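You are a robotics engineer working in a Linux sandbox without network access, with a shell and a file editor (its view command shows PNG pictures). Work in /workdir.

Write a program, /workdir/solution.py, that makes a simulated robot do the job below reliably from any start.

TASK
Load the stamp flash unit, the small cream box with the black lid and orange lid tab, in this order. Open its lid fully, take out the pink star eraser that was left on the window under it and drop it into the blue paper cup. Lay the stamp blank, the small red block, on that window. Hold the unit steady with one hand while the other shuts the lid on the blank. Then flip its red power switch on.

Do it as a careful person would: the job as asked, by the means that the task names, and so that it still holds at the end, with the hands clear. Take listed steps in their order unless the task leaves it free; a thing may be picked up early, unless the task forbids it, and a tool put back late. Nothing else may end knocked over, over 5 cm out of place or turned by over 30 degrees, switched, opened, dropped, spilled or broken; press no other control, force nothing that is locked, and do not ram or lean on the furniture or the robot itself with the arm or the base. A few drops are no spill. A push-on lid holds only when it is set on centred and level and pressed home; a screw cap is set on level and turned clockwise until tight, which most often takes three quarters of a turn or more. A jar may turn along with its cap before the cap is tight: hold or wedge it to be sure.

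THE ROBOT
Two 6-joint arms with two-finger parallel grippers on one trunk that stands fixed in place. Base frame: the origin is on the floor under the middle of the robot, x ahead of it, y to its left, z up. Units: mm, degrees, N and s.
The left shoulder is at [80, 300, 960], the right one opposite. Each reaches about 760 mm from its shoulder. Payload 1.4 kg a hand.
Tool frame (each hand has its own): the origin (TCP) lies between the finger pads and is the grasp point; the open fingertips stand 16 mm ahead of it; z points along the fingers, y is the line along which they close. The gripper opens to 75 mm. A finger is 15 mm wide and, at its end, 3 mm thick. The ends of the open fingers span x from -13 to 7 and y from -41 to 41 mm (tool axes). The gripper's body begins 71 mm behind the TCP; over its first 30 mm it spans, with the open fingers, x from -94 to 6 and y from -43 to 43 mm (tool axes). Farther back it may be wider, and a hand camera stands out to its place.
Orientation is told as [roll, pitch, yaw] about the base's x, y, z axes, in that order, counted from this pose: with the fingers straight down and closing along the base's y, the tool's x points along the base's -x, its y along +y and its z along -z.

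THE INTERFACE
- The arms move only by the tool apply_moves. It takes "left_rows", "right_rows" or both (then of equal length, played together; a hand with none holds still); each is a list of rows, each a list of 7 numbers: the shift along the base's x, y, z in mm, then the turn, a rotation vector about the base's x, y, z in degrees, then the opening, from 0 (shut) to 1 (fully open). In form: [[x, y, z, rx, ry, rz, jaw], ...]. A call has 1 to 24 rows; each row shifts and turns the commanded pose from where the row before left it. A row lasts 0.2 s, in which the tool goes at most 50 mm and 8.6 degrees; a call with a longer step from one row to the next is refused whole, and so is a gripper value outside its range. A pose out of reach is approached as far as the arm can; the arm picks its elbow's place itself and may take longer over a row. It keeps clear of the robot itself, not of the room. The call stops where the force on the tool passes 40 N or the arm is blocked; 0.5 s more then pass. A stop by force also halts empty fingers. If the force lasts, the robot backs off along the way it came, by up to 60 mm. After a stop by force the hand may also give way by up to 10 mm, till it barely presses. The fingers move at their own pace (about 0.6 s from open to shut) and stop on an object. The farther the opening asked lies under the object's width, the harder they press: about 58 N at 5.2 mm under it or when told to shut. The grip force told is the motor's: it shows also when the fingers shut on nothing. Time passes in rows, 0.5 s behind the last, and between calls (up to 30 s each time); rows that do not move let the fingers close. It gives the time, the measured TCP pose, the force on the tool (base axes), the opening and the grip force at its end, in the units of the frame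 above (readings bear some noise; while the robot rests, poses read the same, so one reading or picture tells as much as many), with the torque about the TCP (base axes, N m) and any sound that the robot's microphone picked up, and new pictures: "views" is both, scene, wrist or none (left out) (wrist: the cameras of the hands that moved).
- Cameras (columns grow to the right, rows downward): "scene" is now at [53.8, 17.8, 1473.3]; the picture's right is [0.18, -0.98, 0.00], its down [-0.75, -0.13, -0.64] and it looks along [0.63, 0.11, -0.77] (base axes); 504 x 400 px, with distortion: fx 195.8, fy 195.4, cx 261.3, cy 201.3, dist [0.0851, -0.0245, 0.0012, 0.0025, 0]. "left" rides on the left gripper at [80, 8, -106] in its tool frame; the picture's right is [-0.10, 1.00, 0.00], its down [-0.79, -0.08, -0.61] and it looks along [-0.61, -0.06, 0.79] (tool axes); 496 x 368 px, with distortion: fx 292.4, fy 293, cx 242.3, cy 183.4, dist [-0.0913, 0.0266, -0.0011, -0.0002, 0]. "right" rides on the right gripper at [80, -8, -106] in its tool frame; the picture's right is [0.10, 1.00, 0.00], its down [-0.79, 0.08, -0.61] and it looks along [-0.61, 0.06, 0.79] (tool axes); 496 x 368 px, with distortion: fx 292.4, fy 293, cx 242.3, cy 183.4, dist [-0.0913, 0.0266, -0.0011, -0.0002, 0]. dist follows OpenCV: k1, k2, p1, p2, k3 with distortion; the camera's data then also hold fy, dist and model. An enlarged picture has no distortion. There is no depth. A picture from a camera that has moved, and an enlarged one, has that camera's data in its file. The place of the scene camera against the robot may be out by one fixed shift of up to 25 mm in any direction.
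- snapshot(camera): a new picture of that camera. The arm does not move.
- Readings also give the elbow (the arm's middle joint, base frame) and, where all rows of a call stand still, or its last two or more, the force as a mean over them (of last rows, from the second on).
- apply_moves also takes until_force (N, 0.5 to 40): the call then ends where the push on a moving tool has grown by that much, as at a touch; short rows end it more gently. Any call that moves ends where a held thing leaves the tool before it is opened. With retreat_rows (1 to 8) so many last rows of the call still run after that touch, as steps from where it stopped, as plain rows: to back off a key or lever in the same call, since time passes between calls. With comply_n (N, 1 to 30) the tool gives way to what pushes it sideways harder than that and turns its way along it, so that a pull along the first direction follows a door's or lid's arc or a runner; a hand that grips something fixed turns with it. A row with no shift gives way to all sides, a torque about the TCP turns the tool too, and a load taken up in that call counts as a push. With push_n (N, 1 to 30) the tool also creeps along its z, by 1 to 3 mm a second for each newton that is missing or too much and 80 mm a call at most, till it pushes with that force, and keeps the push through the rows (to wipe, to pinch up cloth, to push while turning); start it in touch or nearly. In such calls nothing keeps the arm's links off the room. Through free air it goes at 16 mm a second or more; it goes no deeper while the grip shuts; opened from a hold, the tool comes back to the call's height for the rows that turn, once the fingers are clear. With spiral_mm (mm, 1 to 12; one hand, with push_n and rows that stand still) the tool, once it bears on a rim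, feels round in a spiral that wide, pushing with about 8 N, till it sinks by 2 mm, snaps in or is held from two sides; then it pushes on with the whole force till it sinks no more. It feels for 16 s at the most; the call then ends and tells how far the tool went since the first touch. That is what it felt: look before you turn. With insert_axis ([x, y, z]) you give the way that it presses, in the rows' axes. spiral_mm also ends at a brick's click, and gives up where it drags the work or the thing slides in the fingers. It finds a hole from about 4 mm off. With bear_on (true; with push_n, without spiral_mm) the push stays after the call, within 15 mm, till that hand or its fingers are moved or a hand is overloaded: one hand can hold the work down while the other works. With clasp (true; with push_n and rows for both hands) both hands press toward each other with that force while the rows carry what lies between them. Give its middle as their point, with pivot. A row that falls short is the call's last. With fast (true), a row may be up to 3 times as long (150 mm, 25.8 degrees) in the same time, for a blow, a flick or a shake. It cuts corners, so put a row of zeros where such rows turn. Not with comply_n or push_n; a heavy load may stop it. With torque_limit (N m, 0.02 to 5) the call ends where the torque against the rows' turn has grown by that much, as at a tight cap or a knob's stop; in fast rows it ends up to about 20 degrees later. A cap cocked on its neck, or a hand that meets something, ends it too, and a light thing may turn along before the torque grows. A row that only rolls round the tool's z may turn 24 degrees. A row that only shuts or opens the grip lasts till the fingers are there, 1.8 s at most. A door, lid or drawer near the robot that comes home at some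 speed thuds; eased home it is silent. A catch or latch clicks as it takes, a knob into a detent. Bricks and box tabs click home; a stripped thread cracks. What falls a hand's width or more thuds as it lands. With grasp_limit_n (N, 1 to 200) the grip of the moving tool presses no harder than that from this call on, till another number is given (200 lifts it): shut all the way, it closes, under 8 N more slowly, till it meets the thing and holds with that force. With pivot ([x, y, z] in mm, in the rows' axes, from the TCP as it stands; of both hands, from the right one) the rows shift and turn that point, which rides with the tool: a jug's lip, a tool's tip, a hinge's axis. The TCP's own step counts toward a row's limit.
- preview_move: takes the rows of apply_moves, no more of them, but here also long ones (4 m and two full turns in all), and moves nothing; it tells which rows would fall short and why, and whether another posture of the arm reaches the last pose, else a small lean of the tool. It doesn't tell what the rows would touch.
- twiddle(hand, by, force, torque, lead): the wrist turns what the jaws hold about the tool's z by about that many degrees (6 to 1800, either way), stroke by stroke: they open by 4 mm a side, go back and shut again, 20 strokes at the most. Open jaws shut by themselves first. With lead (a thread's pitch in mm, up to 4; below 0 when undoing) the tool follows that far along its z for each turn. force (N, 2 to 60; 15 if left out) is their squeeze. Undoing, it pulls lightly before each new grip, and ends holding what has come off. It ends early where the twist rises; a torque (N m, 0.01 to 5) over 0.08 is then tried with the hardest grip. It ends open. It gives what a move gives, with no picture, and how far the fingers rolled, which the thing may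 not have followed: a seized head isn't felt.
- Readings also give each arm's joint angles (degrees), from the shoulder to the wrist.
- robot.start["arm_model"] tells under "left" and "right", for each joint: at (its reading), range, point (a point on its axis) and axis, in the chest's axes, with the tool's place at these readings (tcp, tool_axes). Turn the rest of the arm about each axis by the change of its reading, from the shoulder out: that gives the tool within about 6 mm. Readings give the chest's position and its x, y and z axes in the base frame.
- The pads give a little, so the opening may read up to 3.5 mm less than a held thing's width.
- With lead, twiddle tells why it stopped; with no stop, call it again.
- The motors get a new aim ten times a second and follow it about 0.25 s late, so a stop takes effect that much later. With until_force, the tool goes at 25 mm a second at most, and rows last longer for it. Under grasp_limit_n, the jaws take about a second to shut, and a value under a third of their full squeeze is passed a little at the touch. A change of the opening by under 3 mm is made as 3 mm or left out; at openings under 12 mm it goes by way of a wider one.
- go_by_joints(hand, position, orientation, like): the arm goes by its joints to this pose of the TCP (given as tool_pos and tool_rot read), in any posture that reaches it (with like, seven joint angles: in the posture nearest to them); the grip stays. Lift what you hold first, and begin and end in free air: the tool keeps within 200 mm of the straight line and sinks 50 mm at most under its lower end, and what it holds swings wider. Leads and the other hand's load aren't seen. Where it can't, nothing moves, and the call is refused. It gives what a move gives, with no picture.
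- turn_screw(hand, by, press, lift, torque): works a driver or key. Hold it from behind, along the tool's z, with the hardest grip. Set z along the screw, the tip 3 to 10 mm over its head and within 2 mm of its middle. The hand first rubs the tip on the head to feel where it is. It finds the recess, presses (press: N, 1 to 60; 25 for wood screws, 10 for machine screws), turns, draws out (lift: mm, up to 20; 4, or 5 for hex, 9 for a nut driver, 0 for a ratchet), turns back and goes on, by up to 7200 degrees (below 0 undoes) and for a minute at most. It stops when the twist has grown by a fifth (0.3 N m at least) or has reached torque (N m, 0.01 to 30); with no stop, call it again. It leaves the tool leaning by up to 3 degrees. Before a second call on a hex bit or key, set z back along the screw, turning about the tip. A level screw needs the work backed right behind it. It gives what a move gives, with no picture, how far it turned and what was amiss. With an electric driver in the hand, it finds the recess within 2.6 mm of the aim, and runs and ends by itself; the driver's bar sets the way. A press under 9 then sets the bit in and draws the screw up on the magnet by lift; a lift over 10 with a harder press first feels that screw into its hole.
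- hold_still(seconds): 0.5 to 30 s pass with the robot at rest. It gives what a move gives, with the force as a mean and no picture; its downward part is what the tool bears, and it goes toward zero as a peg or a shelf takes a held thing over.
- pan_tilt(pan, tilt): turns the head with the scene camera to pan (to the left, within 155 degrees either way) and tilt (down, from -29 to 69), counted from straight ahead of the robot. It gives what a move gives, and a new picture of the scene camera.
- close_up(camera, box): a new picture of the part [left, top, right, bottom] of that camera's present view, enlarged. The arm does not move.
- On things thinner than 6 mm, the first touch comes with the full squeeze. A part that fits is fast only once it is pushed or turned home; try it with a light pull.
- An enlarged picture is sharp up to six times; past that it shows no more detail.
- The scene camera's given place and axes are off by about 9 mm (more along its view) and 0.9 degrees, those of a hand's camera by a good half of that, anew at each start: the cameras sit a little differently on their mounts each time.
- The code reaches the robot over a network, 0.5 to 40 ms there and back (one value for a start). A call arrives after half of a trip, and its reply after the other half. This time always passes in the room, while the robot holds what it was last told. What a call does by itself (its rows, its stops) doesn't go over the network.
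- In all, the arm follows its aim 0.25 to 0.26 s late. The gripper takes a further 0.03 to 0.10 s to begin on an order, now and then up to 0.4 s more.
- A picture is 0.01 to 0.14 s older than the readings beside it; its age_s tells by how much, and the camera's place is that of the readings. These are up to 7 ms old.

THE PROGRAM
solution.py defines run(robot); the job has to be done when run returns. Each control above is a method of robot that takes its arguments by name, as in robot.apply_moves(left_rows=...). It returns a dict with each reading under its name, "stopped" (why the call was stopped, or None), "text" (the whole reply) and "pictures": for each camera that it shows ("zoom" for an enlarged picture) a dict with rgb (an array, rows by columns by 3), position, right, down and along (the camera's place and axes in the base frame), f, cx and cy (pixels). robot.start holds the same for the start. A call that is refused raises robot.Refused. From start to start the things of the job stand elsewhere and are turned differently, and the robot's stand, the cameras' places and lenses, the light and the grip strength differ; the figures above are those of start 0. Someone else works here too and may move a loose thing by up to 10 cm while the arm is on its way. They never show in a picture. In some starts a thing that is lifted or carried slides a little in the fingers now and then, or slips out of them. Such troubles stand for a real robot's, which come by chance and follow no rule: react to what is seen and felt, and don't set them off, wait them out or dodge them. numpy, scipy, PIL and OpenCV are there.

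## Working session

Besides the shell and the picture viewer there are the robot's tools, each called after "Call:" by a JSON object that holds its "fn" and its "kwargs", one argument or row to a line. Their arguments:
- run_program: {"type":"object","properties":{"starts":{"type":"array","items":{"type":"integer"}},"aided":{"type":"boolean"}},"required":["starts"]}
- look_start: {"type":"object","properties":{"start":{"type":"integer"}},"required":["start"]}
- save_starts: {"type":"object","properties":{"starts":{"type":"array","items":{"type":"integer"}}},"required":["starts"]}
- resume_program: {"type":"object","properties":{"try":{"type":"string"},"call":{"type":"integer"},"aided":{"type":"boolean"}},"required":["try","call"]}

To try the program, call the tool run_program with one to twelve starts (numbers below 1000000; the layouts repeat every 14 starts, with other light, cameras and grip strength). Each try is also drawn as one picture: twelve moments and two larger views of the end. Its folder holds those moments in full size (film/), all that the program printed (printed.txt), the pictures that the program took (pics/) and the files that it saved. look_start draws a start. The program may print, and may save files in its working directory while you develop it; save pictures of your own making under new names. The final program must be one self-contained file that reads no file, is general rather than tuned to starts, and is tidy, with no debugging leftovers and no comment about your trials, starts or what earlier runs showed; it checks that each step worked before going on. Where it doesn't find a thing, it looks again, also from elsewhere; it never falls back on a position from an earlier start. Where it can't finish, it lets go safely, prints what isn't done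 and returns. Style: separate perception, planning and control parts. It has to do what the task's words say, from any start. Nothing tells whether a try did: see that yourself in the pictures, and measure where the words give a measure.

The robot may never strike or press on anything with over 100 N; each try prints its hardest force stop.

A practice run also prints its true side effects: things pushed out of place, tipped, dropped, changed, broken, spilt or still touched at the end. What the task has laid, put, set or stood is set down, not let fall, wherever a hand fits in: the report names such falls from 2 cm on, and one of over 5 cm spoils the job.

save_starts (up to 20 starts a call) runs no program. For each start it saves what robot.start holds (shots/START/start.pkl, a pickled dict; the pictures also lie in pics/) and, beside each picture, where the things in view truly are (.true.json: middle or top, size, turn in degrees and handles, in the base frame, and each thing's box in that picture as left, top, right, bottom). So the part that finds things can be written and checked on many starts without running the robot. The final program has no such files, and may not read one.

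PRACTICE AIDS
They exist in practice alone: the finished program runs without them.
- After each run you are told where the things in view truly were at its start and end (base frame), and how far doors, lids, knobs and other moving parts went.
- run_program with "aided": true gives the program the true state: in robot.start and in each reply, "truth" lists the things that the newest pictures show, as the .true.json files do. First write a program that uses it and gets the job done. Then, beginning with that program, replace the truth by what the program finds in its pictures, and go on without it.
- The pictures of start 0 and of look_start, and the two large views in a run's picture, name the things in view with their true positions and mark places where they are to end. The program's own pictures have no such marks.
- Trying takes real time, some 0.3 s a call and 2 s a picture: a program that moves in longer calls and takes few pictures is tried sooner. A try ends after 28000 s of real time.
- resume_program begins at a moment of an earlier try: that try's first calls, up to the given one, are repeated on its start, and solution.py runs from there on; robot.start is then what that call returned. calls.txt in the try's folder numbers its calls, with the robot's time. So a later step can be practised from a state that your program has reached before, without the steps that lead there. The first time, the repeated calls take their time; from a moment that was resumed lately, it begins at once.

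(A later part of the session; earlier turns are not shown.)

Call:
{"fn": "run_program", "kwargs": {
  "starts": [212,213,214,215,216,217,218,219,220,221,222,223]
}}

```text
start 212: the simulator could not run this start; take another

start 213: the program ran to its end; ended at 382 s after 213 calls; force stops 0; side effects: none; picture: runs/027_start213/film.png
truly, at the start (base frame, mm): flash unit lid middle [733.0, 63.0, 991.0], turned to -0.0 degrees (shut 0.0, open 100.0); treat cup middle [603.0, -145.0, 915.0], turned 93.0 degrees; stamp blank middle [631.0, 254.0, 891.0], turned 91.0 degrees; stamp flash unit middle [720.0, 50.0, 931.0], turned -45.0 degrees; stamp flash unit power switch middle [597.0, 26.0, 916.0], turned to -0.0 degrees (shut 0.0, open 48.0); bunting flag middle [575.0, -320.0, 880.0], its own corners [[510.0, -265.0, 880.0], [510.0, -375.0, 880.0], [640.0, -375.0, 880.0], [640.0, -265.0, 880.0]], 100% lying open; sign pouch middle [574.0, 494.0, 882.0], turned -93.0 degrees; sign pouch middle [570.0, 500.0, 881.0], turned -91.0 degrees; heat bench ribbon spool drawer middle [681.0, -248.0, 759.0], slid to 0.0 (shut 0.0, open 315.0); mini notebook drawer middle [681.0, 418.0, 759.0], slid to 0.0 (shut 0.0, open 315.0); bar tack machine power switch middle [687.0, -470.0, 984.0], turned to -0.0 degrees (shut 0.0, open 48.0); presser foot middle [760.0, -226.0, 995.0], slid to 30.0 (shut 0.0, open 30.0); stamp flash unit flash button middle [724.0, -45.0, 964.0], slid to -0.0 (shut 0.0, open 3.0)
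truly, at the end (base frame, mm): flash unit lid middle [733.0, 63.0, 992.0], turned to 0.2 degrees (shut 0.0, open 100.0); treat cup middle [603.0, -145.0, 915.0], turned 93.0 degrees; stamp blank middle [718.0, 55.0, 971.0], turned 69.0 degrees; flash window top [722.0, 52.0, 960.0], turned -45.0 degrees; stamp flash unit middle [720.0, 50.0, 931.0], turned -45.0 degrees; stamp flash unit power switch middle [598.0, 27.0, 928.0], turned to 48.0 degrees (shut 0.0, open 48.0); bunting flag middle [575.0, -320.0, 880.0], its own corners [[510.0, -265.0, 880.0], [510.0, -375.0, 880.0], [640.0, -375.0, 880.0], [640.0, -265.0, 880.0]], 100% lying open; sign pouch middle [570.0, 500.0, 881.0], turned -91.0 degrees; sign pouch middle [574.0, 494.0, 882.0], turned -93.0 degrees; bar tack machine power switch middle [687.0, -470.0, 984.0], turned to -0.0 degrees (shut 0.0, open 48.0); bar tack machine sew button middle [682.0, -390.0, 934.0], slid to -0.0 (shut 0.0, open 3.0); laminator power switch middle [680.0, 525.0, 934.0], turned to -0.0 degrees (shut 0.0, open 48.0); thread reel middle [750.0, -390.0, 1154.0], turned -90.0 degrees; tacker handwheel middle [750.0, -523.0, 1085.0], turned to 0.0 degrees (shut 0.0, open 360.0); tacker needle bar middle [750.0, -255.0, 1026.0], slid to -0.0 (shut 0.0, open 40.0); presser foot middle [760.0, -226.0, 995.0], slid to 30.0 (shut 0.0, open 30.0)
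truly, parts that move: flash unit lid turns from 0 (shut) to 100 (open) degrees: -0 at the start, -0 to 100 on the way, 0.2 at the end; stamp flash unit power switch turns from 0 (shut) to 48 (open) degrees: -0 at the start, -0 to 48 on the way, 48 at the end; heat bench ribbon spool drawer slides from 0 (shut) to 315 (open) mm: 0 at the start, 0 to 0 on the way, 0 at the end; mini notebook drawer slides from 0 (shut) to 315 (open) mm: 0 at the start, 0 to 0 on the way, 0 at the end; bar tack machine power switch turns from 0 (shut) to 48 (open) degrees: -0 at the start, -0 to -0 on the way, -0 at the end; presser foot slides from 0 (shut) to 30 (open) mm: 30 at the start, 30 to 30 on the way, 30 at the end; stamp flash unit flash button slides from 0 (shut) to 3 (open) mm: -0 at the start, -0 to -0 on the way, -0 at the end; laminator power switch turns from 0 (shut) to 48 (open) degrees: -0 at the start, -0 to -0 on the way, -0 at the end
END CHECK True
Done: the eraser is in the cup, the blank lies under the shut lid, and the unit is on.

start 214: the program ran to its end; ended at 406 s after 223 calls; force stops 0; side effects: none; picture: runs/027_start214/film.png
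truly, at the start (base frame, mm): flash unit lid middle [733.0, 63.0, 991.0], turned to -0.0 degrees (shut 0.0, open 100.0); treat cup middle [567.0, -211.0, 915.0], turned 147.0 degrees; stamp blank middle [595.0, 232.0, 891.0], turned -72.0 degrees; stamp flash unit middle [720.0, 50.0, 931.0], turned -45.0 degrees; stamp flash unit power switch middle [597.0, 26.0, 916.0], turned to -0.0 degrees (shut 0.0, open 48.0); bunting flag middle [575.0, -320.0, 880.0], its own corners [[510.0, -265.0, 880.0], [510.0, -375.0, 880.0], [640.0, -375.0, 880.0], [640.0, -265.0, 880.0]], 100% lying open; sign pouch middle [574.0, 494.0, 882.0], turned -93.0 degrees; sign pouch middle [570.0, 500.0, 881.0], turned -91.0 degrees; heat bench ribbon spool drawer middle [681.0, -248.0, 759.0], slid to 0.0 (shut 0.0, open 315.0); mini notebook drawer middle [681.0, 418.0, 759.0], slid to 0.0 (shut 0.0, open 315.0); bar tack machine power switch middle [687.0, -470.0, 984.0], turned to -0.0 degrees (shut 0.0, open 48.0); laminator power switch middle [680.0, 525.0, 934.0], turned to -0.0 degrees (shut 0.0, open 48.0); presser foot middle [760.0, -226.0, 995.0], slid to 30.0 (shut 0.0, open 30.0)
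truly, at the end (base frame, mm): flash unit lid middle [733.0, 63.0, 992.0], turned to 0.3 degrees (shut 0.0, open 100.0); treat cup middle [567.0, -211.0, 915.0], turned 147.0 degrees; stamp blank middle [723.0, 54.0, 971.0], turned -112.0 degrees; flash window top [722.0, 52.0, 960.0], turned -45.0 degrees; stamp flash unit middle [720.0, 50.0, 931.0], turned -45.0 degrees; stamp flash unit power switch middle [598.0, 27.0, 928.0], turned to 48.0 degrees (shut 0.0, open 48.0); bunting flag middle [575.0, -320.0, 880.0], its own corners [[510.0, -265.0, 880.0], [510.0, -375.0, 880.0], [640.0, -375.0, 880.0], [640.0, -265.0, 880.0]], 100% lying open; sign pouch middle [570.0, 500.0, 881.0], turned -91.0 degrees; sign pouch middle [574.0, 494.0, 882.0], turned -93.0 degrees; bar tack machine power switch middle [687.0, -470.0, 984.0], turned to -0.0 degrees (shut 0.0, open 48.0); bar tack machine sew button middle [682.0, -390.0, 934.0], slid to -0.0 (shut 0.0, open 3.0); laminator power switch middle [680.0, 525.0, 934.0], turned to -0.0 degrees (shut 0.0, open 48.0); thread reel middle [750.0, -390.0, 1154.0], turned -90.0 degrees; tacker needle bar middle [750.0, -255.0, 1026.0], slid to -0.0 (shut 0.0, open 40.0); tacker handwheel middle [750.0, -523.0, 1085.0], turned to 0.0 degrees (shut 0.0, open 360.0); presser foot middle [760.0, -226.0, 995.0], slid to 30.0 (shut 0.0, open 30.0)
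truly, parts that move: flash unit lid turns from 0 (shut) to 100 (open) degrees: -0 at the start, -0 to 100 on the way, 0.3 at the end; stamp flash unit power switch turns from 0 (shut) to 48 (open) degrees: -0 at the start, -0 to 48 on the way, 48 at the end; heat bench ribbon spool drawer slides from 0 (shut) to 315 (open) mm: 0 at the start, 0 to 0 on the way, 0 at the end; mini notebook drawer slides from 0 (shut) to 315 (open) mm: 0 at the start, 0 to 0 on the way, 0 at the end; bar tack machine power switch turns from 0 (shut) to 48 (open) degrees: -0 at the start, -0 to -0 on the way, -0 at the end; laminator power switch turns from 0 (shut) to 48 (open) degrees: -0 at the start, -0 to -0 on the way, -0 at the end; presser foot slides from 0 (shut) to 30 (open) mm: 30 at the start, 30 to 30 on the way, 30 at the end; tacker handwheel turns from 0 (shut) to 360 (open) degrees: 0 at the start, 0 to 0 on the way, 0 at the end
lay_blank: the left hand does not see the blank where it was
END CHECK True
Done: the eraser is in the cup, the blank lies under the shut lid, and the unit is on.

start 215: the program ran to its end; ended at 376 s after 208 calls; force stops 0; side effects: none; picture: runs/027_start215/film.png
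truly, at the start (base frame, mm): flash unit lid middle [633.0, -87.0, 991.0], turned to -0.0 degrees (shut 0.0, open 100.0); treat cup middle [473.0, -353.0, 915.0], turned 45.0 degrees; stamp blank middle [479.0, 183.0, 891.0], turned 119.0 degrees; stamp flash unit middle [620.0, -100.0, 931.0], turned -45.0 degrees; stamp flash unit power switch middle [497.0, -124.0, 916.0], turned to -0.0 degrees (shut 0.0, open 48.0); sign pouch middle [470.0, 350.0, 881.0], turned -91.0 degrees; sign pouch middle [474.0, 344.0, 882.0], turned -93.0 degrees; bunting flag middle [475.0, -470.0, 880.0], its own corners [[410.0, -415.0, 880.0], [410.0, -525.0, 880.0], [540.0, -525.0, 880.0], [540.0, -415.0, 880.0]], 100% lying open; laminator power switch middle [580.0, 375.0, 934.0], turned to -0.0 degrees (shut 0.0, open 48.0); mini notebook drawer middle [581.0, 268.0, 759.0], slid to 0.0 (shut 0.0, open 315.0); heat bench ribbon spool drawer middle [581.0, -398.0, 759.0], slid to 0.0 (shut 0.0, open 315.0); stamp flash unit flash button middle [624.0, -195.0, 964.0], slid to -0.0 (shut 0.0, open 3.0); bar tack machine sew button middle [582.0, -540.0, 934.0], slid to -0.0 (shut 0.0, open 3.0); presser foot middle [660.0, -376.0, 995.0], slid to 30.0 (shut 0.0, open 30.0); laminator middle [710.0, 340.0, 960.0], turned -90.0 degrees; bar tack machine power switch middle [587.0, -620.0, 984.0], turned to -0.0 degrees (shut 0.0, open 48.0)
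truly, at the end (base frame, mm): flash unit lid middle [633.0, -87.0, 992.0], turned to 0.2 degrees (shut 0.0, open 100.0); treat cup middle [473.0, -353.0, 915.0], turned 45.0 degrees; stamp blank middle [627.0, -100.0, 971.0], turned 145.0 degrees; flash window top [622.0, -98.0, 960.0], turned -45.0 degrees; stamp flash unit middle [620.0, -100.0, 931.0], turned -45.0 degrees; stamp flash unit power switch middle [498.0, -123.0, 928.0], turned to 48.0 degrees (shut 0.0, open 48.0); sign pouch middle [470.0, 350.0, 881.0], turned -91.0 degrees; sign pouch middle [474.0, 344.0, 882.0], turned -93.0 degrees; bunting flag middle [475.0, -470.0, 880.0], its own corners [[410.0, -415.0, 880.0], [410.0, -525.0, 880.0], [540.0, -525.0, 880.0], [540.0, -415.0, 880.0]], 100% lying open; laminator power switch middle [580.0, 375.0, 934.0], turned to -0.0 degrees (shut 0.0, open 48.0); tacker needle bar middle [650.0, -405.0, 1026.0], slid to -0.0 (shut 0.0, open 40.0); bar tack machine sew button middle [582.0, -540.0, 934.0], slid to -0.0 (shut 0.0, open 3.0); presser foot middle [660.0, -376.0, 995.0], slid to 30.0 (shut 0.0, open 30.0); thread reel middle [650.0, -540.0, 1154.0], turned -90.0 degrees; bar tack machine power switch middle [587.0, -620.0, 984.0], turned to -0.0 degrees (shut 0.0, open 48.0); stamp flash unit flash button middle [624.0, -195.0, 964.0], slid to -0.0 (shut 0.0, open 3.0)
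truly, parts that move: flash unit lid turns from 0 (shut) to 100 (open) degrees: -0 at the start, -0 to 100 on the way, 0.2 at the end; stamp flash unit power switch turns from 0 (shut) to 48 (open) degrees: -0 at the start, -0 to 48 on the way, 48 at the end; laminator power switch turns from 0 (shut) to 48 (open) degrees: -0 at the start, -0 to -0 on the way, -0 at the end; mini notebook drawer slides from 0 (shut) to 315 (open) mm: 0 at the start, 0 to 0 on the way, 0 at the end; heat bench ribbon spool drawer slides from 0 (shut) to 315 (open) mm: 0 at the start, 0 to 0 on the way, 0 at the end; stamp flash unit flash button slides from 0 (shut) to 3 (open) mm: -0 at the start, -0 to -0 on the way, -0 at the end; bar tack machine sew button slides from 0 (shut) to 3 (open) mm: -0 at the start, -0 to -0 on the way, -0 at the end; presser foot slides from 0 (shut) to 30 (open) mm: 30 at the start, 30 to 30 on the way, 30 at the end
END CHECK True
Done: the eraser is in the cup, the blank lies under the shut lid, and the unit is on.

start 216: the program ran to its end; ended at 375 s after 212 calls; force stops 0; side effects: none; picture: runs/027_start216/film.png
truly, at the start (base frame, mm): flash unit lid middle [683.0, -87.0, 991.0], turned to -0.0 degrees (shut 0.0, open 100.0); treat cup middle [510.0, -348.0, 915.0], turned 73.0 degrees; stamp blank middle [534.0, 76.0, 891.0], turned -30.0 degrees; stamp flash unit middle [670.0, -100.0, 931.0], turned -45.0 degrees; stamp flash unit power switch middle [547.0, -124.0, 916.0], turned to -0.0 degrees (shut 0.0, open 48.0); sign pouch middle [520.0, 350.0, 881.0], turned -91.0 degrees; sign pouch middle [524.0, 344.0, 882.0], turned -93.0 degrees; mini notebook drawer middle [631.0, 268.0, 759.0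], slid to 0.0 (shut 0.0, open 315.0); bunting flag middle [525.0, -470.0, 880.0], its own corners [[460.0, -415.0, 880.0], [460.0, -525.0, 880.0], [590.0, -525.0, 880.0], [590.0, -415.0, 880.0]], 100% lying open; heat bench ribbon spool drawer middle [631.0, -398.0, 759.0], slid to 0.0 (shut 0.0, open 315.0); laminator middle [760.0, 340.0, 960.0], turned -90.0 degrees; stamp flash unit flash button middle [674.0, -195.0, 964.0], slid to -0.0 (shut 0.0, open 3.0); bar tack machine sew button middle [632.0, -540.0, 934.0], slid to -0.0 (shut 0.0, open 3.0); presser foot middle [710.0, -376.0, 995.0], slid to 30.0 (shut 0.0, open 30.0)
truly, at the end (base frame, mm): flash unit lid middle [683.0, -87.0, 992.0], turned to 0.2 degrees (shut 0.0, open 100.0); treat cup middle [510.0, -348.0, 915.0], turned 73.0 degrees; stamp blank middle [676.0, -97.0, 971.0], turned -72.0 degrees; flash window top [672.0, -98.0, 960.0], turned -45.0 degrees; stamp flash unit middle [670.0, -100.0, 931.0], turned -45.0 degrees; stamp flash unit power switch middle [548.0, -123.0, 928.0], turned to 48.0 degrees (shut 0.0, open 48.0); sign pouch middle [520.0, 350.0, 881.0], turned -91.0 degrees; sign pouch middle [524.0, 344.0, 882.0], turned -93.0 degrees; bunting flag middle [525.0, -470.0, 880.0], its own corners [[460.0, -415.0, 880.0], [460.0, -525.0, 880.0], [590.0, -525.0, 880.0], [590.0, -415.0, 880.0]], 100% lying open; laminator power switch middle [630.0, 375.0, 934.0], turned to -0.0 degrees (shut 0.0, open 48.0); bar tack machine sew button middle [632.0, -540.0, 934.0], slid to -0.0 (shut 0.0, open 3.0); tacker needle bar middle [700.0, -405.0, 1026.0], slid to -0.0 (shut 0.0, open 40.0); bar tack machine power switch middle [637.0, -620.0, 984.0], turned to -0.0 degrees (shut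 0.0, open 48.0); presser foot middle [710.0, -376.0, 995.0], slid to 30.0 (shut 0.0, open 30.0); thread reel middle [700.0, -540.0, 1154.0], turned -90.0 degrees; stamp flash unit flash button middle [674.0, -195.0, 964.0], slid to -0.0 (shut 0.0, open 3.0)
truly, parts that move: flash unit lid turns from 0 (shut) to 100 (open) degrees: -0 at the start, -0 to 100 on the way, 0.2 at the end; stamp flash unit power switch turns from 0 (shut) to 48 (open) degrees: -0 at the start, -0 to 48 on the way, 48 at the end; mini notebook drawer slides from 0 (shut) to 315 (open) mm: 0 at the start, 0 to 0 on the way, 0 at the end; heat bench ribbon spool drawer slides from 0 (shut) to 315 (open) mm: 0 at the start, 0 to 0 on the way, 0 at the end; stamp flash unit flash button slides from 0 (shut) to 3 (open) mm: -0 at the start, -0 to -0 on the way, -0 at the end; bar tack machine sew button slides from 0 (shut) to 3 (open) mm: -0 at the start, -0 to -0 on the way, -0 at the end; presser foot slides from 0 (shut) to 30 (open) mm: 30 at the start, 30 to 30 on the way, 30 at the end; laminator power switch turns from 0 (shut) to 48 (open) degrees: -0 at the start, -0 to -0 on the way, -0 at the end
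END CHECK True
Done: the eraser is in the cup, the blank lies under the shut lid, and the unit is on.

start 217: the simulator could not run this start; take another

start 218: the simulator could not run this start; take another

start 219: the program ran to its end; ended at 362 s after 202 calls; force stops 0; side effects: none; picture: runs/027_start219/film.png
truly, at the start (base frame, mm): flash unit lid middle [633.0, 63.0, 991.0], turned to -0.0 degrees (shut 0.0, open 100.0); treat cup middle [502.0, -200.0, 915.0], turned 37.0 degrees; stamp blank middle [435.0, 272.0, 891.0], turned 107.0 degrees; stamp flash unit middle [620.0, 50.0, 931.0], turned -45.0 degrees; stamp flash unit power switch middle [497.0, 26.0, 916.0], turned to -0.0 degrees (shut 0.0, open 48.0); bunting flag middle [475.0, -320.0, 880.0], its own corners [[410.0, -265.0, 880.0], [410.0, -375.0, 880.0], [540.0, -375.0, 880.0], [540.0, -265.0, 880.0]], 100% lying open; sign pouch middle [474.0, 494.0, 882.0], turned -93.0 degrees; sign pouch middle [470.0, 500.0, 881.0], turned -91.0 degrees; bar tack machine sew button middle [582.0, -390.0, 934.0], slid to -0.0 (shut 0.0, open 3.0); heat bench ribbon spool drawer middle [581.0, -248.0, 759.0], slid to 0.0 (shut 0.0, open 315.0); mini notebook drawer middle [581.0, 418.0, 759.0], slid to 0.0 (shut 0.0, open 315.0); bar tack machine power switch middle [587.0, -470.0, 984.0], turned to -0.0 degrees (shut 0.0, open 48.0); laminator power switch middle [580.0, 525.0, 934.0], turned to -0.0 degrees (shut 0.0, open 48.0); presser foot middle [660.0, -226.0, 995.0], slid to 30.0 (shut 0.0, open 30.0); stamp flash unit flash button middle [624.0, -45.0, 964.0], slid to -0.0 (shut 0.0, open 3.0); thread reel middle [650.0, -390.0, 1154.0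], turned -90.0 degrees
truly, at the end (base frame, mm): flash unit lid middle [633.0, 63.0, 992.0], turned to 0.3 degrees (shut 0.0, open 100.0); treat cup middle [502.0, -200.0, 915.0], turned 37.0 degrees; stamp blank middle [623.0, 55.0, 971.0], turned 65.0 degrees; flash window top [622.0, 52.0, 960.0], turned -45.0 degrees; stamp flash unit middle [620.0, 50.0, 931.0], turned -45.0 degrees; stamp flash unit power switch middle [498.0, 27.0, 928.0], turned to 48.0 degrees (shut 0.0, open 48.0); bar tack machine power switch middle [587.0, -470.0, 984.0], turned to -0.0 degrees (shut 0.0, open 48.0); sign pouch middle [474.0, 494.0, 882.0], turned -93.0 degrees; bunting flag middle [475.0, -320.0, 880.0], its own corners [[410.0, -265.0, 880.0], [410.0, -375.0, 880.0], [540.0, -375.0, 880.0], [540.0, -265.0, 880.0]], 100% lying open; sign pouch middle [470.0, 500.0, 881.0], turned -91.0 degrees; bar tack machine sew button middle [582.0, -390.0, 934.0], slid to -0.0 (shut 0.0, open 3.0); thread reel middle [650.0, -390.0, 1154.0], turned -90.0 degrees; laminator power switch middle [580.0, 525.0, 934.0], turned to -0.0 degrees (shut 0.0, open 48.0); tacker handwheel middle [650.0, -523.0, 1085.0], turned to 0.0 degrees (shut 0.0, open 360.0); tacker needle bar middle [650.0, -255.0, 1026.0], slid to -0.0 (shut 0.0, open 40.0); presser foot middle [660.0, -226.0, 995.0], slid to 30.0 (shut 0.0, open 30.0)
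truly, parts that move: flash unit lid turns from 0 (shut) to 100 (open) degrees: -0 at the start, -0 to 100 on the way, 0.3 at the end; stamp flash unit power switch turns from 0 (shut) to 48 (open) degrees: -0 at the start, -0 to 48 on the way, 48 at the end; bar tack machine sew button slides from 0 (shut) to 3 (open) mm: -0 at the start, -0 to -0 on the way, -0 at the end; heat bench ribbon spool drawer slides from 0 (shut) to 315 (open) mm: 0 at the start, 0 to 0 on the way, 0 at the end; mini notebook drawer slides from 0 (shut) to 315 (open) mm: 0 at the start, 0 to 0 on the way, 0 at the end; bar tack machine power switch turns from 0 (shut) to 48 (open) degrees: -0 at the start, -0 to -0 on the way, -0 at the end; laminator power switch turns from 0 (shut) to 48 (open) degrees: -0 at the start, -0 to -0 on the way, -0 at the end; presser foot slides from 0 (shut) to 30 (open) mm: 30 at the start, 30 to 30 on the way, 30 at the end
END CHECK True
Done: the eraser is in the cup, the blank lies under the shut lid, and the unit is on.

start 220: the program ran to its end; ended at 347 s after 197 calls; force stops 0; side effects: none; picture: runs/027_start220/film.png
truly, at the start (base frame, mm): flash unit lid middle [633.0, -37.0, 991.0], turned to -0.0 degrees (shut 0.0, open 100.0); treat cup middle [468.0, -240.0, 915.0], turned 0.0 degrees; stamp blank middle [444.0, 141.0, 891.0], turned 136.0 degrees; stamp flash unit middle [620.0, -50.0, 931.0], turned -45.0 degrees; stamp flash unit power switch middle [497.0, -74.0, 916.0], turned to -0.0 degrees (shut 0.0, open 48.0); sign pouch middle [470.0, 400.0, 881.0], turned -91.0 degrees; sign pouch middle [474.0, 394.0, 882.0], turned -93.0 degrees; bunting flag middle [475.0, -420.0, 880.0], its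 own corners [[410.0, -365.0, 880.0], [410.0, -475.0, 880.0], [540.0, -475.0, 880.0], [540.0, -365.0, 880.0]], 100% lying open; mini notebook drawer middle [581.0, 318.0, 759.0], slid to 0.0 (shut 0.0, open 315.0); laminator power switch middle [580.0, 425.0, 934.0], turned to -0.0 degrees (shut 0.0, open 48.0); heat bench ribbon spool drawer middle [581.0, -348.0, 759.0], slid to 0.0 (shut 0.0, open 315.0); bar tack machine sew button middle [582.0, -490.0, 934.0], slid to -0.0 (shut 0.0, open 3.0); stamp flash unit flash button middle [624.0, -145.0, 964.0], slid to -0.0 (shut 0.0, open 3.0); presser foot middle [660.0, -326.0, 995.0], slid to 30.0 (shut 0.0, open 30.0); bar tack machine power switch middle [587.0, -570.0, 984.0], turned to -0.0 degrees (shut 0.0, open 48.0); laminator middle [710.0, 390.0, 960.0], turned -90.0 degrees
truly, at the end (base frame, mm): flash unit lid middle [633.0, -37.0, 992.0], turned to 0.2 degrees (shut 0.0, open 100.0); treat cup middle [468.0, -240.0, 915.0], turned 0.0 degrees; stamp blank middle [626.0, -47.0, 971.0], turned 116.0 degrees; flash window top [622.0, -48.0, 960.0], turned -45.0 degrees; stamp flash unit middle [620.0, -50.0, 931.0], turned -45.0 degrees; stamp flash unit power switch middle [498.0, -73.0, 928.0], turned to 48.0 degrees (shut 0.0, open 48.0); sign pouch middle [470.0, 400.0, 881.0], turned -91.0 degrees; sign pouch middle [474.0, 394.0, 882.0], turned -93.0 degrees; bunting flag middle [475.0, -420.0, 880.0], its own corners [[410.0, -365.0, 880.0], [410.0, -475.0, 880.0], [540.0, -475.0, 880.0], [540.0, -365.0, 880.0]], 100% lying open; laminator power switch middle [580.0, 425.0, 934.0], turned to -0.0 degrees (shut 0.0, open 48.0); bar tack machine sew button middle [582.0, -490.0, 934.0], slid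 to -0.0 (shut 0.0, open 3.0); tacker needle bar middle [650.0, -355.0, 1026.0], slid to -0.0 (shut 0.0, open 40.0); bar tack machine power switch middle [587.0, -570.0, 984.0], turned to -0.0 degrees (shut 0.0, open 48.0); thread reel middle [650.0, -490.0, 1154.0], turned -90.0 degrees; presser foot middle [660.0, -326.0, 995.0], slid to 30.0 (shut 0.0, open 30.0); tacker handwheel middle [650.0, -623.0, 1085.0], turned to 0.0 degrees (shut 0.0, open 360.0)
truly, parts that move: flash unit lid turns from 0 (shut) to 100 (open) degrees: -0 at the start, -0 to 100 on the way, 0.2 at the end; stamp flash unit power switch turns from 0 (shut) to 48 (open) degrees: -0 at the start, -0 to 48 on the way, 48 at the end; mini notebook drawer slides from 0 (shut) to 315 (open) mm: 0 at the start, 0 to 0 on the way, 0 at the end; laminator power switch turns from 0 (shut) to 48 (open) degrees: -0 at the start, -0 to -0 on the way, -0 at the end; heat bench ribbon spool drawer slides from 0 (shut) to 315 (open) mm: 0 at the start, 0 to 0 on the way, 0 at the end; bar tack machine sew button slides from 0 (shut) to 3 (open) mm: -0 at the start, -0 to -0 on the way, -0 at the end; stamp flash unit flash button slides from 0 (shut) to 3 (open) mm: -0 at the start, -0 to -0 on the way, -0 at the end; presser foot slides from 0 (shut) to 30 (open) mm: 30 at the start, 30 to 30 on the way, 30 at the end
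END CHECK True
Done: the eraser is in the cup, the blank lies under the shut lid, and the unit is on.

start 221: the program ran to its end; ended at 377 s after 206 calls; force stops 0; side effects: none; picture: runs/027_start221/film.png
truly, at the start (base frame, mm): flash unit lid middle [683.0, -37.0, 991.0], turned to -0.0 degrees (shut 0.0, open 100.0); treat cup middle [542.0, -242.0, 915.0], turned 2.0 degrees; stamp blank middle [579.0, 131.0, 891.0], turned -49.0 degrees; stamp flash unit middle [670.0, -50.0, 931.0], turned -45.0 degrees; stamp flash unit power switch middle [547.0, -74.0, 916.0], turned to -0.0 degrees (shut 0.0, open 48.0); sign pouch middle [524.0, 394.0, 882.0], turned -93.0 degrees; sign pouch middle [520.0, 400.0, 881.0], turned -91.0 degrees; bunting flag middle [525.0, -420.0, 880.0], its own corners [[460.0, -365.0, 880.0], [460.0, -475.0, 880.0], [590.0, -475.0, 880.0], [590.0, -365.0, 880.0]], 100% lying open; mini notebook drawer middle [631.0, 318.0, 759.0], slid to 0.0 (shut 0.0, open 315.0); heat bench ribbon spool drawer middle [631.0, -348.0, 759.0], slid to 0.0 (shut 0.0, open 315.0); stamp flash unit flash button middle [674.0, -145.0, 964.0], slid to -0.0 (shut 0.0, open 3.0); presser foot middle [710.0, -326.0, 995.0], slid to 30.0 (shut 0.0, open 30.0); bar tack machine power switch middle [637.0, -570.0, 984.0], turned to -0.0 degrees (shut 0.0, open 48.0); laminator middle [760.0, 390.0, 960.0], turned -90.0 degrees; thread reel middle [700.0, -490.0, 1154.0], turned -90.0 degrees
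truly, at the end (base frame, mm): flash unit lid middle [683.0, -37.0, 992.0], turned to 0.2 degrees (shut 0.0, open 100.0); treat cup middle [542.0, -242.0, 915.0], turned 2.0 degrees; stamp blank middle [675.0, -47.0, 971.0], turned -32.0 degrees; flash window top [672.0, -48.0, 960.0], turned -45.0 degrees; stamp flash unit middle [670.0, -50.0, 931.0], turned -45.0 degrees; stamp flash unit power switch middle [548.0, -74.0, 928.0], turned to 48.0 degrees (shut 0.0, open 48.0); sign pouch middle [520.0, 400.0, 881.0], turned -91.0 degrees; sign pouch middle [524.0, 394.0, 882.0], turned -93.0 degrees; bunting flag middle [525.0, -420.0, 880.0], its own corners [[460.0, -365.0, 880.0], [460.0, -475.0, 880.0], [590.0, -475.0, 880.0], [590.0, -365.0, 880.0]], 100% lying open; laminator power switch middle [630.0, 425.0, 934.0], turned to -0.0 degrees (shut 0.0, open 48.0); bar tack machine sew button middle [632.0, -490.0, 934.0], slid to -0.0 (shut 0.0, open 3.0); tacker needle bar middle [700.0, -355.0, 1026.0], slid to -0.0 (shut 0.0, open 40.0); bar tack machine power switch middle [637.0, -570.0, 984.0], turned to -0.0 degrees (shut 0.0, open 48.0); thread reel middle [700.0, -490.0, 1154.0], turned -90.0 degrees; presser foot middle [710.0, -326.0, 995.0], slid to 30.0 (shut 0.0, open 30.0); stamp flash unit flash button middle [674.0, -145.0, 964.0], slid to -0.0 (shut 0.0, open 3.0)
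truly, parts that move: flash unit lid turns from 0 (shut) to 100 (open) degrees: -0 at the start, -0 to 100 on the way, 0.2 at the end; stamp flash unit power switch turns from 0 (shut) to 48 (open) degrees: -0 at the start, -0 to 48 on the way, 48 at the end; mini notebook drawer slides from 0 (shut) to 315 (open) mm: 0 at the start, 0 to 0 on the way, 0 at the end; heat bench ribbon spool drawer slides from 0 (shut) to 315 (open) mm: 0 at the start, 0 to 0 on the way, 0 at the end; stamp flash unit flash button slides from 0 (shut) to 3 (open) mm: -0 at the start, -0 to -0 on the way, -0 at the end; presser foot slides from 0 (shut) to 30 (open) mm: 30 at the start, 30 to 30 on the way, 30 at the end; bar tack machine power switch turns from 0 (shut) to 48 (open) degrees: -0 at the start, -0 to -0 on the way, -0 at the end; laminator power switch turns from 0 (shut) to 48 (open) degrees: -0 at the start, -0 to -0 on the way, -0 at the end
END CHECK True
Done: the eraser is in the cup, the blank lies under the shut lid, and the unit is on.

start 222: the simulator could not run this start; take another

start 223: the program ran to its end; ended at 377 s after 211 calls; force stops 0; side effects: none; picture: runs/027_start223/film.png
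truly, at the start (base frame, mm): flash unit lid middle [633.0, 63.0, 991.0], turned to -0.0 degrees (shut 0.0, open 100.0); treat cup middle [510.0, -179.0, 915.0], turned 40.0 degrees; stamp blank middle [492.0, 313.0, 891.0], turned 101.0 degrees; stamp flash unit middle [620.0, 50.0, 931.0], turned -45.0 degrees; stamp flash unit power switch middle [497.0, 26.0, 916.0], turned to -0.0 degrees (shut 0.0, open 48.0); bunting flag middle [475.0, -320.0, 880.0], its own corners [[410.0, -265.0, 880.0], [410.0, -375.0, 880.0], [540.0, -375.0, 880.0], [540.0, -265.0, 880.0]], 100% lying open; sign pouch middle [474.0, 494.0, 882.0], turned -93.0 degrees; sign pouch middle [470.0, 500.0, 881.0], turned -91.0 degrees; bar tack machine sew button middle [582.0, -390.0, 934.0], slid to -0.0 (shut 0.0, open 3.0); heat bench ribbon spool drawer middle [581.0, -248.0, 759.0], slid to 0.0 (shut 0.0, open 315.0); mini notebook drawer middle [581.0, 418.0, 759.0], slid to 0.0 (shut 0.0, open 315.0); bar tack machine power switch middle [587.0, -470.0, 984.0], turned to -0.0 degrees (shut 0.0, open 48.0); laminator power switch middle [580.0, 525.0, 934.0], turned to -0.0 degrees (shut 0.0, open 48.0); presser foot middle [660.0, -226.0, 995.0], slid to 30.0 (shut 0.0, open 30.0); stamp flash unit flash button middle [624.0, -45.0, 964.0], slid to -0.0 (shut 0.0, open 3.0); thread reel middle [650.0, -390.0, 1154.0], turned -90.0 degrees
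truly, at the end (base frame, mm): flash unit lid middle [633.0, 63.0, 992.0], turned to 0.3 degrees (shut 0.0, open 100.0); treat cup middle [510.0, -179.0, 915.0], turned 40.0 degrees; stamp blank middle [622.0, 54.0, 971.0], turned 65.0 degrees; flash window top [622.0, 52.0, 960.0], turned -45.0 degrees; stamp flash unit middle [620.0, 50.0, 931.0], turned -45.0 degrees; stamp flash unit power switch middle [498.0, 27.0, 928.0], turned to 48.0 degrees (shut 0.0, open 48.0); sign pouch middle [474.0, 494.0, 882.0], turned -93.0 degrees; sign pouch middle [470.0, 500.0, 881.0], turned -91.0 degrees; bunting flag middle [475.0, -320.0, 880.0], its own corners [[410.0, -265.0, 880.0], [410.0, -375.0, 880.0], [540.0, -375.0, 880.0], [540.0, -265.0, 880.0]], 100% lying open; bar tack machine power switch middle [587.0, -470.0, 984.0], turned to -0.0 degrees (shut 0.0, open 48.0); bar tack machine sew button middle [582.0, -390.0, 934.0], slid to -0.0 (shut 0.0, open 3.0); laminator power switch middle [580.0, 525.0, 934.0], turned to -0.0 degrees (shut 0.0, open 48.0); thread reel middle [650.0, -390.0, 1154.0], turned -90.0 degrees; tacker needle bar middle [650.0, -255.0, 1026.0], slid to -0.0 (shut 0.0, open 40.0); tacker handwheel middle [650.0, -523.0, 1085.0], turned to 0.0 degrees (shut 0.0, open 360.0); presser foot middle [660.0, -226.0, 995.0], slid to 30.0 (shut 0.0, open 30.0)
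truly, parts that move: flash unit lid turns from 0 (shut) to 100 (open) degrees: -0 at the start, -0 to 100 on the way, 0.3 at the end; stamp flash unit power switch turns from 0 (shut) to 48 (open) degrees: -0 at the start, -0 to 48 on the way, 48 at the end; bar tack machine sew button slides from 0 (shut) to 3 (open) mm: -0 at the start, -0 to -0 on the way, -0 at the end; heat bench ribbon spool drawer slides from 0 (shut) to 315 (open) mm: 0 at the start, 0 to 0 on the way, 0 at the end; mini notebook drawer slides from 0 (shut) to 315 (open) mm: 0 at the start, 0 to 0 on the way, 0 at the end; bar tack machine power switch turns from 0 (shut) to 48 (open) degrees: -0 at the start, -0 to -0 on the way, -0 at the end; laminator power switch turns from 0 (shut) to 48 (open) degrees: -0 at the start, -0 to -0 on the way, -0 at the end; presser foot slides from 0 (shut) to 30 (open) mm: 30 at the start, 30 to 30 on the way, 30 at the end
END CHECK True
Done: the eraser is in the cup, the blank lies under the shut lid, and the unit is on.
```

```bash
cd /workdir; df -h /workdir /tmp | cat; du -sh runs dev; free -m | head -2; ls -d runs/027*; for s in 212 217 218 222; do ls runs/027_start$s 2>&1 | head -5 | tr '\n' ' '; echo; done; grep -h "under" runs/027*/notes.txt | grep -v PRINT | sed 's/  */ /g' | awk '{print $3}' | sort | uniq -c; grep -h "FAIL" runs/027*/notes.txt | sed 's/  */ /g' | cut -c1-200
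```

```text
Filesystem      Size  Used Avail Use% Mounted on
/dev/vda        252G  6.9G   75G   9% /
/dev/vda        252G  6.9G   75G   9% /
5.1G	runs
328M	dev
               total        used        free      shared  buff/cache   available
Mem:            3984         304        3740          13         128        3680
runs/027_start212
runs/027_start213
runs/027_start214
runs/027_start215
runs/027_start216
runs/027_start217
runs/027_start218
runs/027_start219
runs/027_start220
runs/027_start221
runs/027_start222
runs/027_start223
d013_cup.png d015_blank.png d016_unit.png d018_fix.png d021_fix.png 
d013_cup.png d015_blank.png d016_unit.png d018_fix.png d020_fix.png 
d013_cup.png d015_blank.png d016_unit.png d018_fix.png d020_fix.png 
d013_cup.png d015_blank.png d016_unit.png d018_fix.png d020_fix.png 
     32 True
[91] fix left FAIL [-228.2 16.9 80.8] d [0. 0. 0.] [0. 0. 0.] x [0. 0. 0. 0.] share 0.17 bla0/22 bod2/41 lid15/15 tab0/0 win2/35
[93] fix left FAIL [-231.8 11.3 96.6] d [0. 0. 0.] [0. 0. 0.] x [0.1 0. 0. 0. ] share 0.20 bla0/17 bod2/47 lid22/28 tab0/0 win1/35
[203] fix left FAIL [-131.4 -44.6 134.1] d [0. 0. 0.] [0. 0. 0.] x [-0.4 0. 0. 0. ] share 0.53 bod48/86 but18/23 dis2/25 lev11/12 lid83/106 pla4/21 tab16/38 win20/70
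```

```bash
cd /workdir; for s in 212 217 218 222; do echo == $s; ls runs/027_start$s | tail -8; tail -3 runs/027_start$s/notes.txt 2>/dev/null; done; ls runs | tail -30
```

```text
== 212
d111_unit.png
d113_fix.png
d115_fix.png
d121_fix.png
d123_fix.png
pics
printed.txt
solution.py
== 217
d123_blank.png
d124_unit.png
d126_fix.png
d128_fix.png
d134_fix.png
pics
printed.txt
solution.py
== 218
d117_unit.png
d119_fix.png
d121_fix.png
d127_fix.png
d129_fix.png
pics
printed.txt
solution.py
== 222
d116_unit.png
d118_fix.png
d120_fix.png
d126_fix.png
d128_fix.png
pics
printed.txt
solution.py
022_start2
023_start100
023_start101
023_start102
023_start103
023_start104
023_start105
023_start106
023_start107
023_start108
023_start109
023_start110
023_start111
024_start101
024_start102
024_start110
025_start19
026_start19
027_start212
027_start213
027_start214
027_start215
027_start216
027_start217
027_start218
027_start219
027_start220
027_start221
027_start222
027_start223
```

```bash
cd /workdir; cat dev/build.sh; cat dev/e_final.py; cat dev/rec.py; wc src/*.py
```

```text
#!/bin/bash
cd /workdir
if [ "$1" = final ]; then cat src/[a-z]_*.py > solution.py; else cat src/[a-z]_*.py $1 dev/rec.py > solution.py; fi
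python3 -c "import ast;ast.parse(open('/workdir/solution.py').read())" && wc -l solution.py


# experiment: look under the lid once more at the very end
_sw=Job.switch_on
def switch_on(self):
    _sw(self); print('END CHECK', self.blank_is_under_lid())
Job.switch_on=switch_on


# ---- development recorder (not part of the final program)
import pickle as _pickle, traceback as _tb
np.set_printoptions(suppress=True, precision=1, linewidth=220)
class _Rec:
    def __init__(s, robot):
        s._r=robot; s.start=robot.start; s.Refused=robot.Refused; s.log=[('start',{},robot.start)]; s.T={}; s._t(robot.start)
    def _t(s,r):
        for t in r.get('truth',[]): s.T[t['name']]=t
    def __getattr__(s,n):
        f=getattr(s._r,n)
        def g(**k):
            r=f(**k); s.log.append((n,k,r)); s._t(r)
            odd={a:b for a,b in r.items() if (a=='stopped' and b) or 'hand' in a or 'sound' in a or 'hear' in a or 'micro' in a}
            if odd: note('   !',str(odd)[:200])
            return r
        return g
_notes=[]; _rec=None; _job=None
def note(*a): _notes.append(f'[{len(_rec.log)-1}] '+' '.join(f'{x:.2f}' if isinstance(x,(float,np.floating)) else str(x) for x in a))
def _draw(view,parts,name):
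    im=view.rgb.copy(); o=Outline(view,parts,3)
    for p,s in zip(o.pixels,view.shows(o.pixels)): cv2.circle(im,tuple(np.round(p).astype(int)),0,(0,255,0) if s else (255,0,255),-1)
    cv2.imwrite(f'd{len(_rec.log)-1:03d}_{name}.png',im[...,::-1])
def _wrap(owner,name,after=None,before=None):
    f=owner[name] if isinstance(owner,dict) else getattr(owner,name)
    def g(*a,**k):
        pre=before(*a,**k) if before else None
        r=f(*a,**k)
        if after: after(r,pre,*a,**k)
        return r
    g.__name__=name
    owner.__setitem__(name,g) if isinstance(owner,dict) else setattr(owner,name,g)
_U=lambda p:_job.bench.unit.local(p) if _job.bench.unit else p
_V=lambda p:p@_job.bench.unit.R if _job.bench.unit else p
def _init(r,pre,job,robot):
    global _job; _job=job
_wrap(Job,'__init__',_init)
for _n in 'survey open_lid bin_eraser lay_blank shut_lid switch_on take set_down drop_in_cup eraser_is_in_cup fork_lid swing_lid unfork_lid'.split():
    _wrap(Job,_n,None,lambda job,*a,_n=_n,**k:note('==',_n,job.attempt,'t',job.rig.state['time']))
_fits=[]
_wrap(Fit,'__init__',lambda r,pre,f,*a,**k:_fits.append(f) or _fits.__delitem__(slice(0,-3)))
def _sh(f): return f'share {f.share():.2f} '+' '.join(f'{k[:3]}{a}/{b}' for k,(a,b) in f.matched.items())
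def _fix(r,pre,h,view,parts,*a):
    f=_fits[-1]; note('  fix',h.side,'OK' if r is not None else 'FAIL',_U(h.pose.p),'d',_V(h.pose.p-pre.p),turn_between(pre.R,h.pose.R),'x',f.x[9:],_sh(f))
    x=f.x.copy(); x[:9]*=r is None; v,p=f.model(np.linalg.lstsq(f.root,x,rcond=None)[0]); _draw(v,p+(h.load.shape(h.pose@h.hold) if h.load else []),'fix')
_wrap(Hand,'fix',_fix,lambda h,*a:h.pose)
_wrap(Hand,'calibrate_mount',lambda r,pre,h:note('  mount',h.side,_fits[-1].x,_fits[-1].share()))
_wrap(globals(),'fit_hold',lambda r,pre,*a:note('  hold',_fits[-1].x,_sh(_fits[-1])))
_wrap(Hand,'settle',lambda r,pre,h,g,*a:note('  settle',h.side,_U(g.p),'err',_V(h.pose.p-g.p),turn_between(g.R,h.pose.R),'n',len(_rec.log)-pre),lambda *a:len(_rec.log))
_wrap(Hand,'push',lambda r,pre,h,g,F,*a:note('  push',h.side,'F',_V(F),'lag',_V(h.pose.p-g.p),'rot',_V(turn_between(g.R,h.pose.R)),'ft',_V(h.read('ft_force')),'ang %.1f'%fork_angle(_job.bench.unit,h.pose),'gap',h.gap))
_wrap(Hand,'set_gap',lambda r,pre,h,g,*a,**k:note('  gap',h.side,float(g),h.gap,float(h.read('grasp_force'))))
_wrap(Head,'find_unit',lambda r,pre,h:note('  unit',r and (r.p,round(r.yaw,1)),h.error,_sh(_fits[-1])))
def _fu(r,pre,view,b,*a): note('  fit_unit',r,b.unit.p,b.unit.yaw,'lid',float(b.lid),b.lever,_sh(_fits[-1])); _draw(view,b.fixture(),'unit')
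_wrap(globals(),'fit_unit',_fu)
def _ft(r,pre,view,b,t,spot):
    note('  thing',t.name,r,*((t.place.p,'u',_U(t.place.p),round(t.place.yaw),t.rests.index(t.rest)) if r else (spot,)))
    _draw(view,t.parts() if r else [],t.name) if r else None
_wrap(globals(),'fit_thing',_ft)
_wrap(globals(),'fit_lever',lambda r,pre,v,b:note('  lever',r,float(b.lever),[round(f.share('lever'),2) for f in _fits]))
_wrap(Job,'bear_down',lambda r,pre,j,h,p:note('  bear',h.read('ft_force'),_V(h.pose.p-p.p)))
_wrap(Hand,'travel',lambda r,pre,h,g,o:note('  travel',h.side,'err',h.pose.p-g.p))
_wrap(globals(),'pink_in_cup',lambda r,pre,*a:note('  pink',r))
_wrap(globals(),'plan_grasp',lambda r,pre,*a:note('  grasp',r.hand.side,'tilt',tilt_of(r.pose),'w',r.width,'rel',tilt_of(r.release),'pitch',r.pitch,'to',_U(r.release.p),'az',heading(r.pose.R[:,2]),heading(r.release.R[:,2])))
def _ru(r,pre,view,t):
    k=t.parts()[0]; a=direction(np.cross(k.pose.p-view.pose.p,Z)); w=np.abs(a@k.pose.R)@k.half-4
    note('  under',r,_U(view.pose.p),(view.sample('red',k.pose.at(Z*-2)+np.outer(np.linspace(-w-8,w+8,13),a))*10).round().astype(int)); _draw(view,_job.bench.fixture()+t.parts(),'under')
_wrap(globals(),'red_across',_ru)
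_run=run
def run(robot):
    global _rec
    _rec=_Rec(robot)
    import builtins
    globals()['print']=lambda *a:(note('PRINT',*a),builtins.print(*a))
    try: _run(_rec)
    except Exception: note(_tb.format_exc()); raise
    finally:
        _pickle.dump(_rec.log,open('log.pkl','wb')); open('notes.txt','w').write('\n'.join(_notes)+'\n')
   91   317  2690 src/a_geometry.py
  196  1174  9385 src/b_shapes.py
  179  1268 10283 src/c_fitting.py
  218  1302 10494 src/d_finding.py
   71   405  3557 src/f_arm.py
  290  1940 14675 src/g_planning.py
  275  1330 12360 src/h_control.py
  404  1767 17602 src/i_job.py
 1724  9503 81046 total
```

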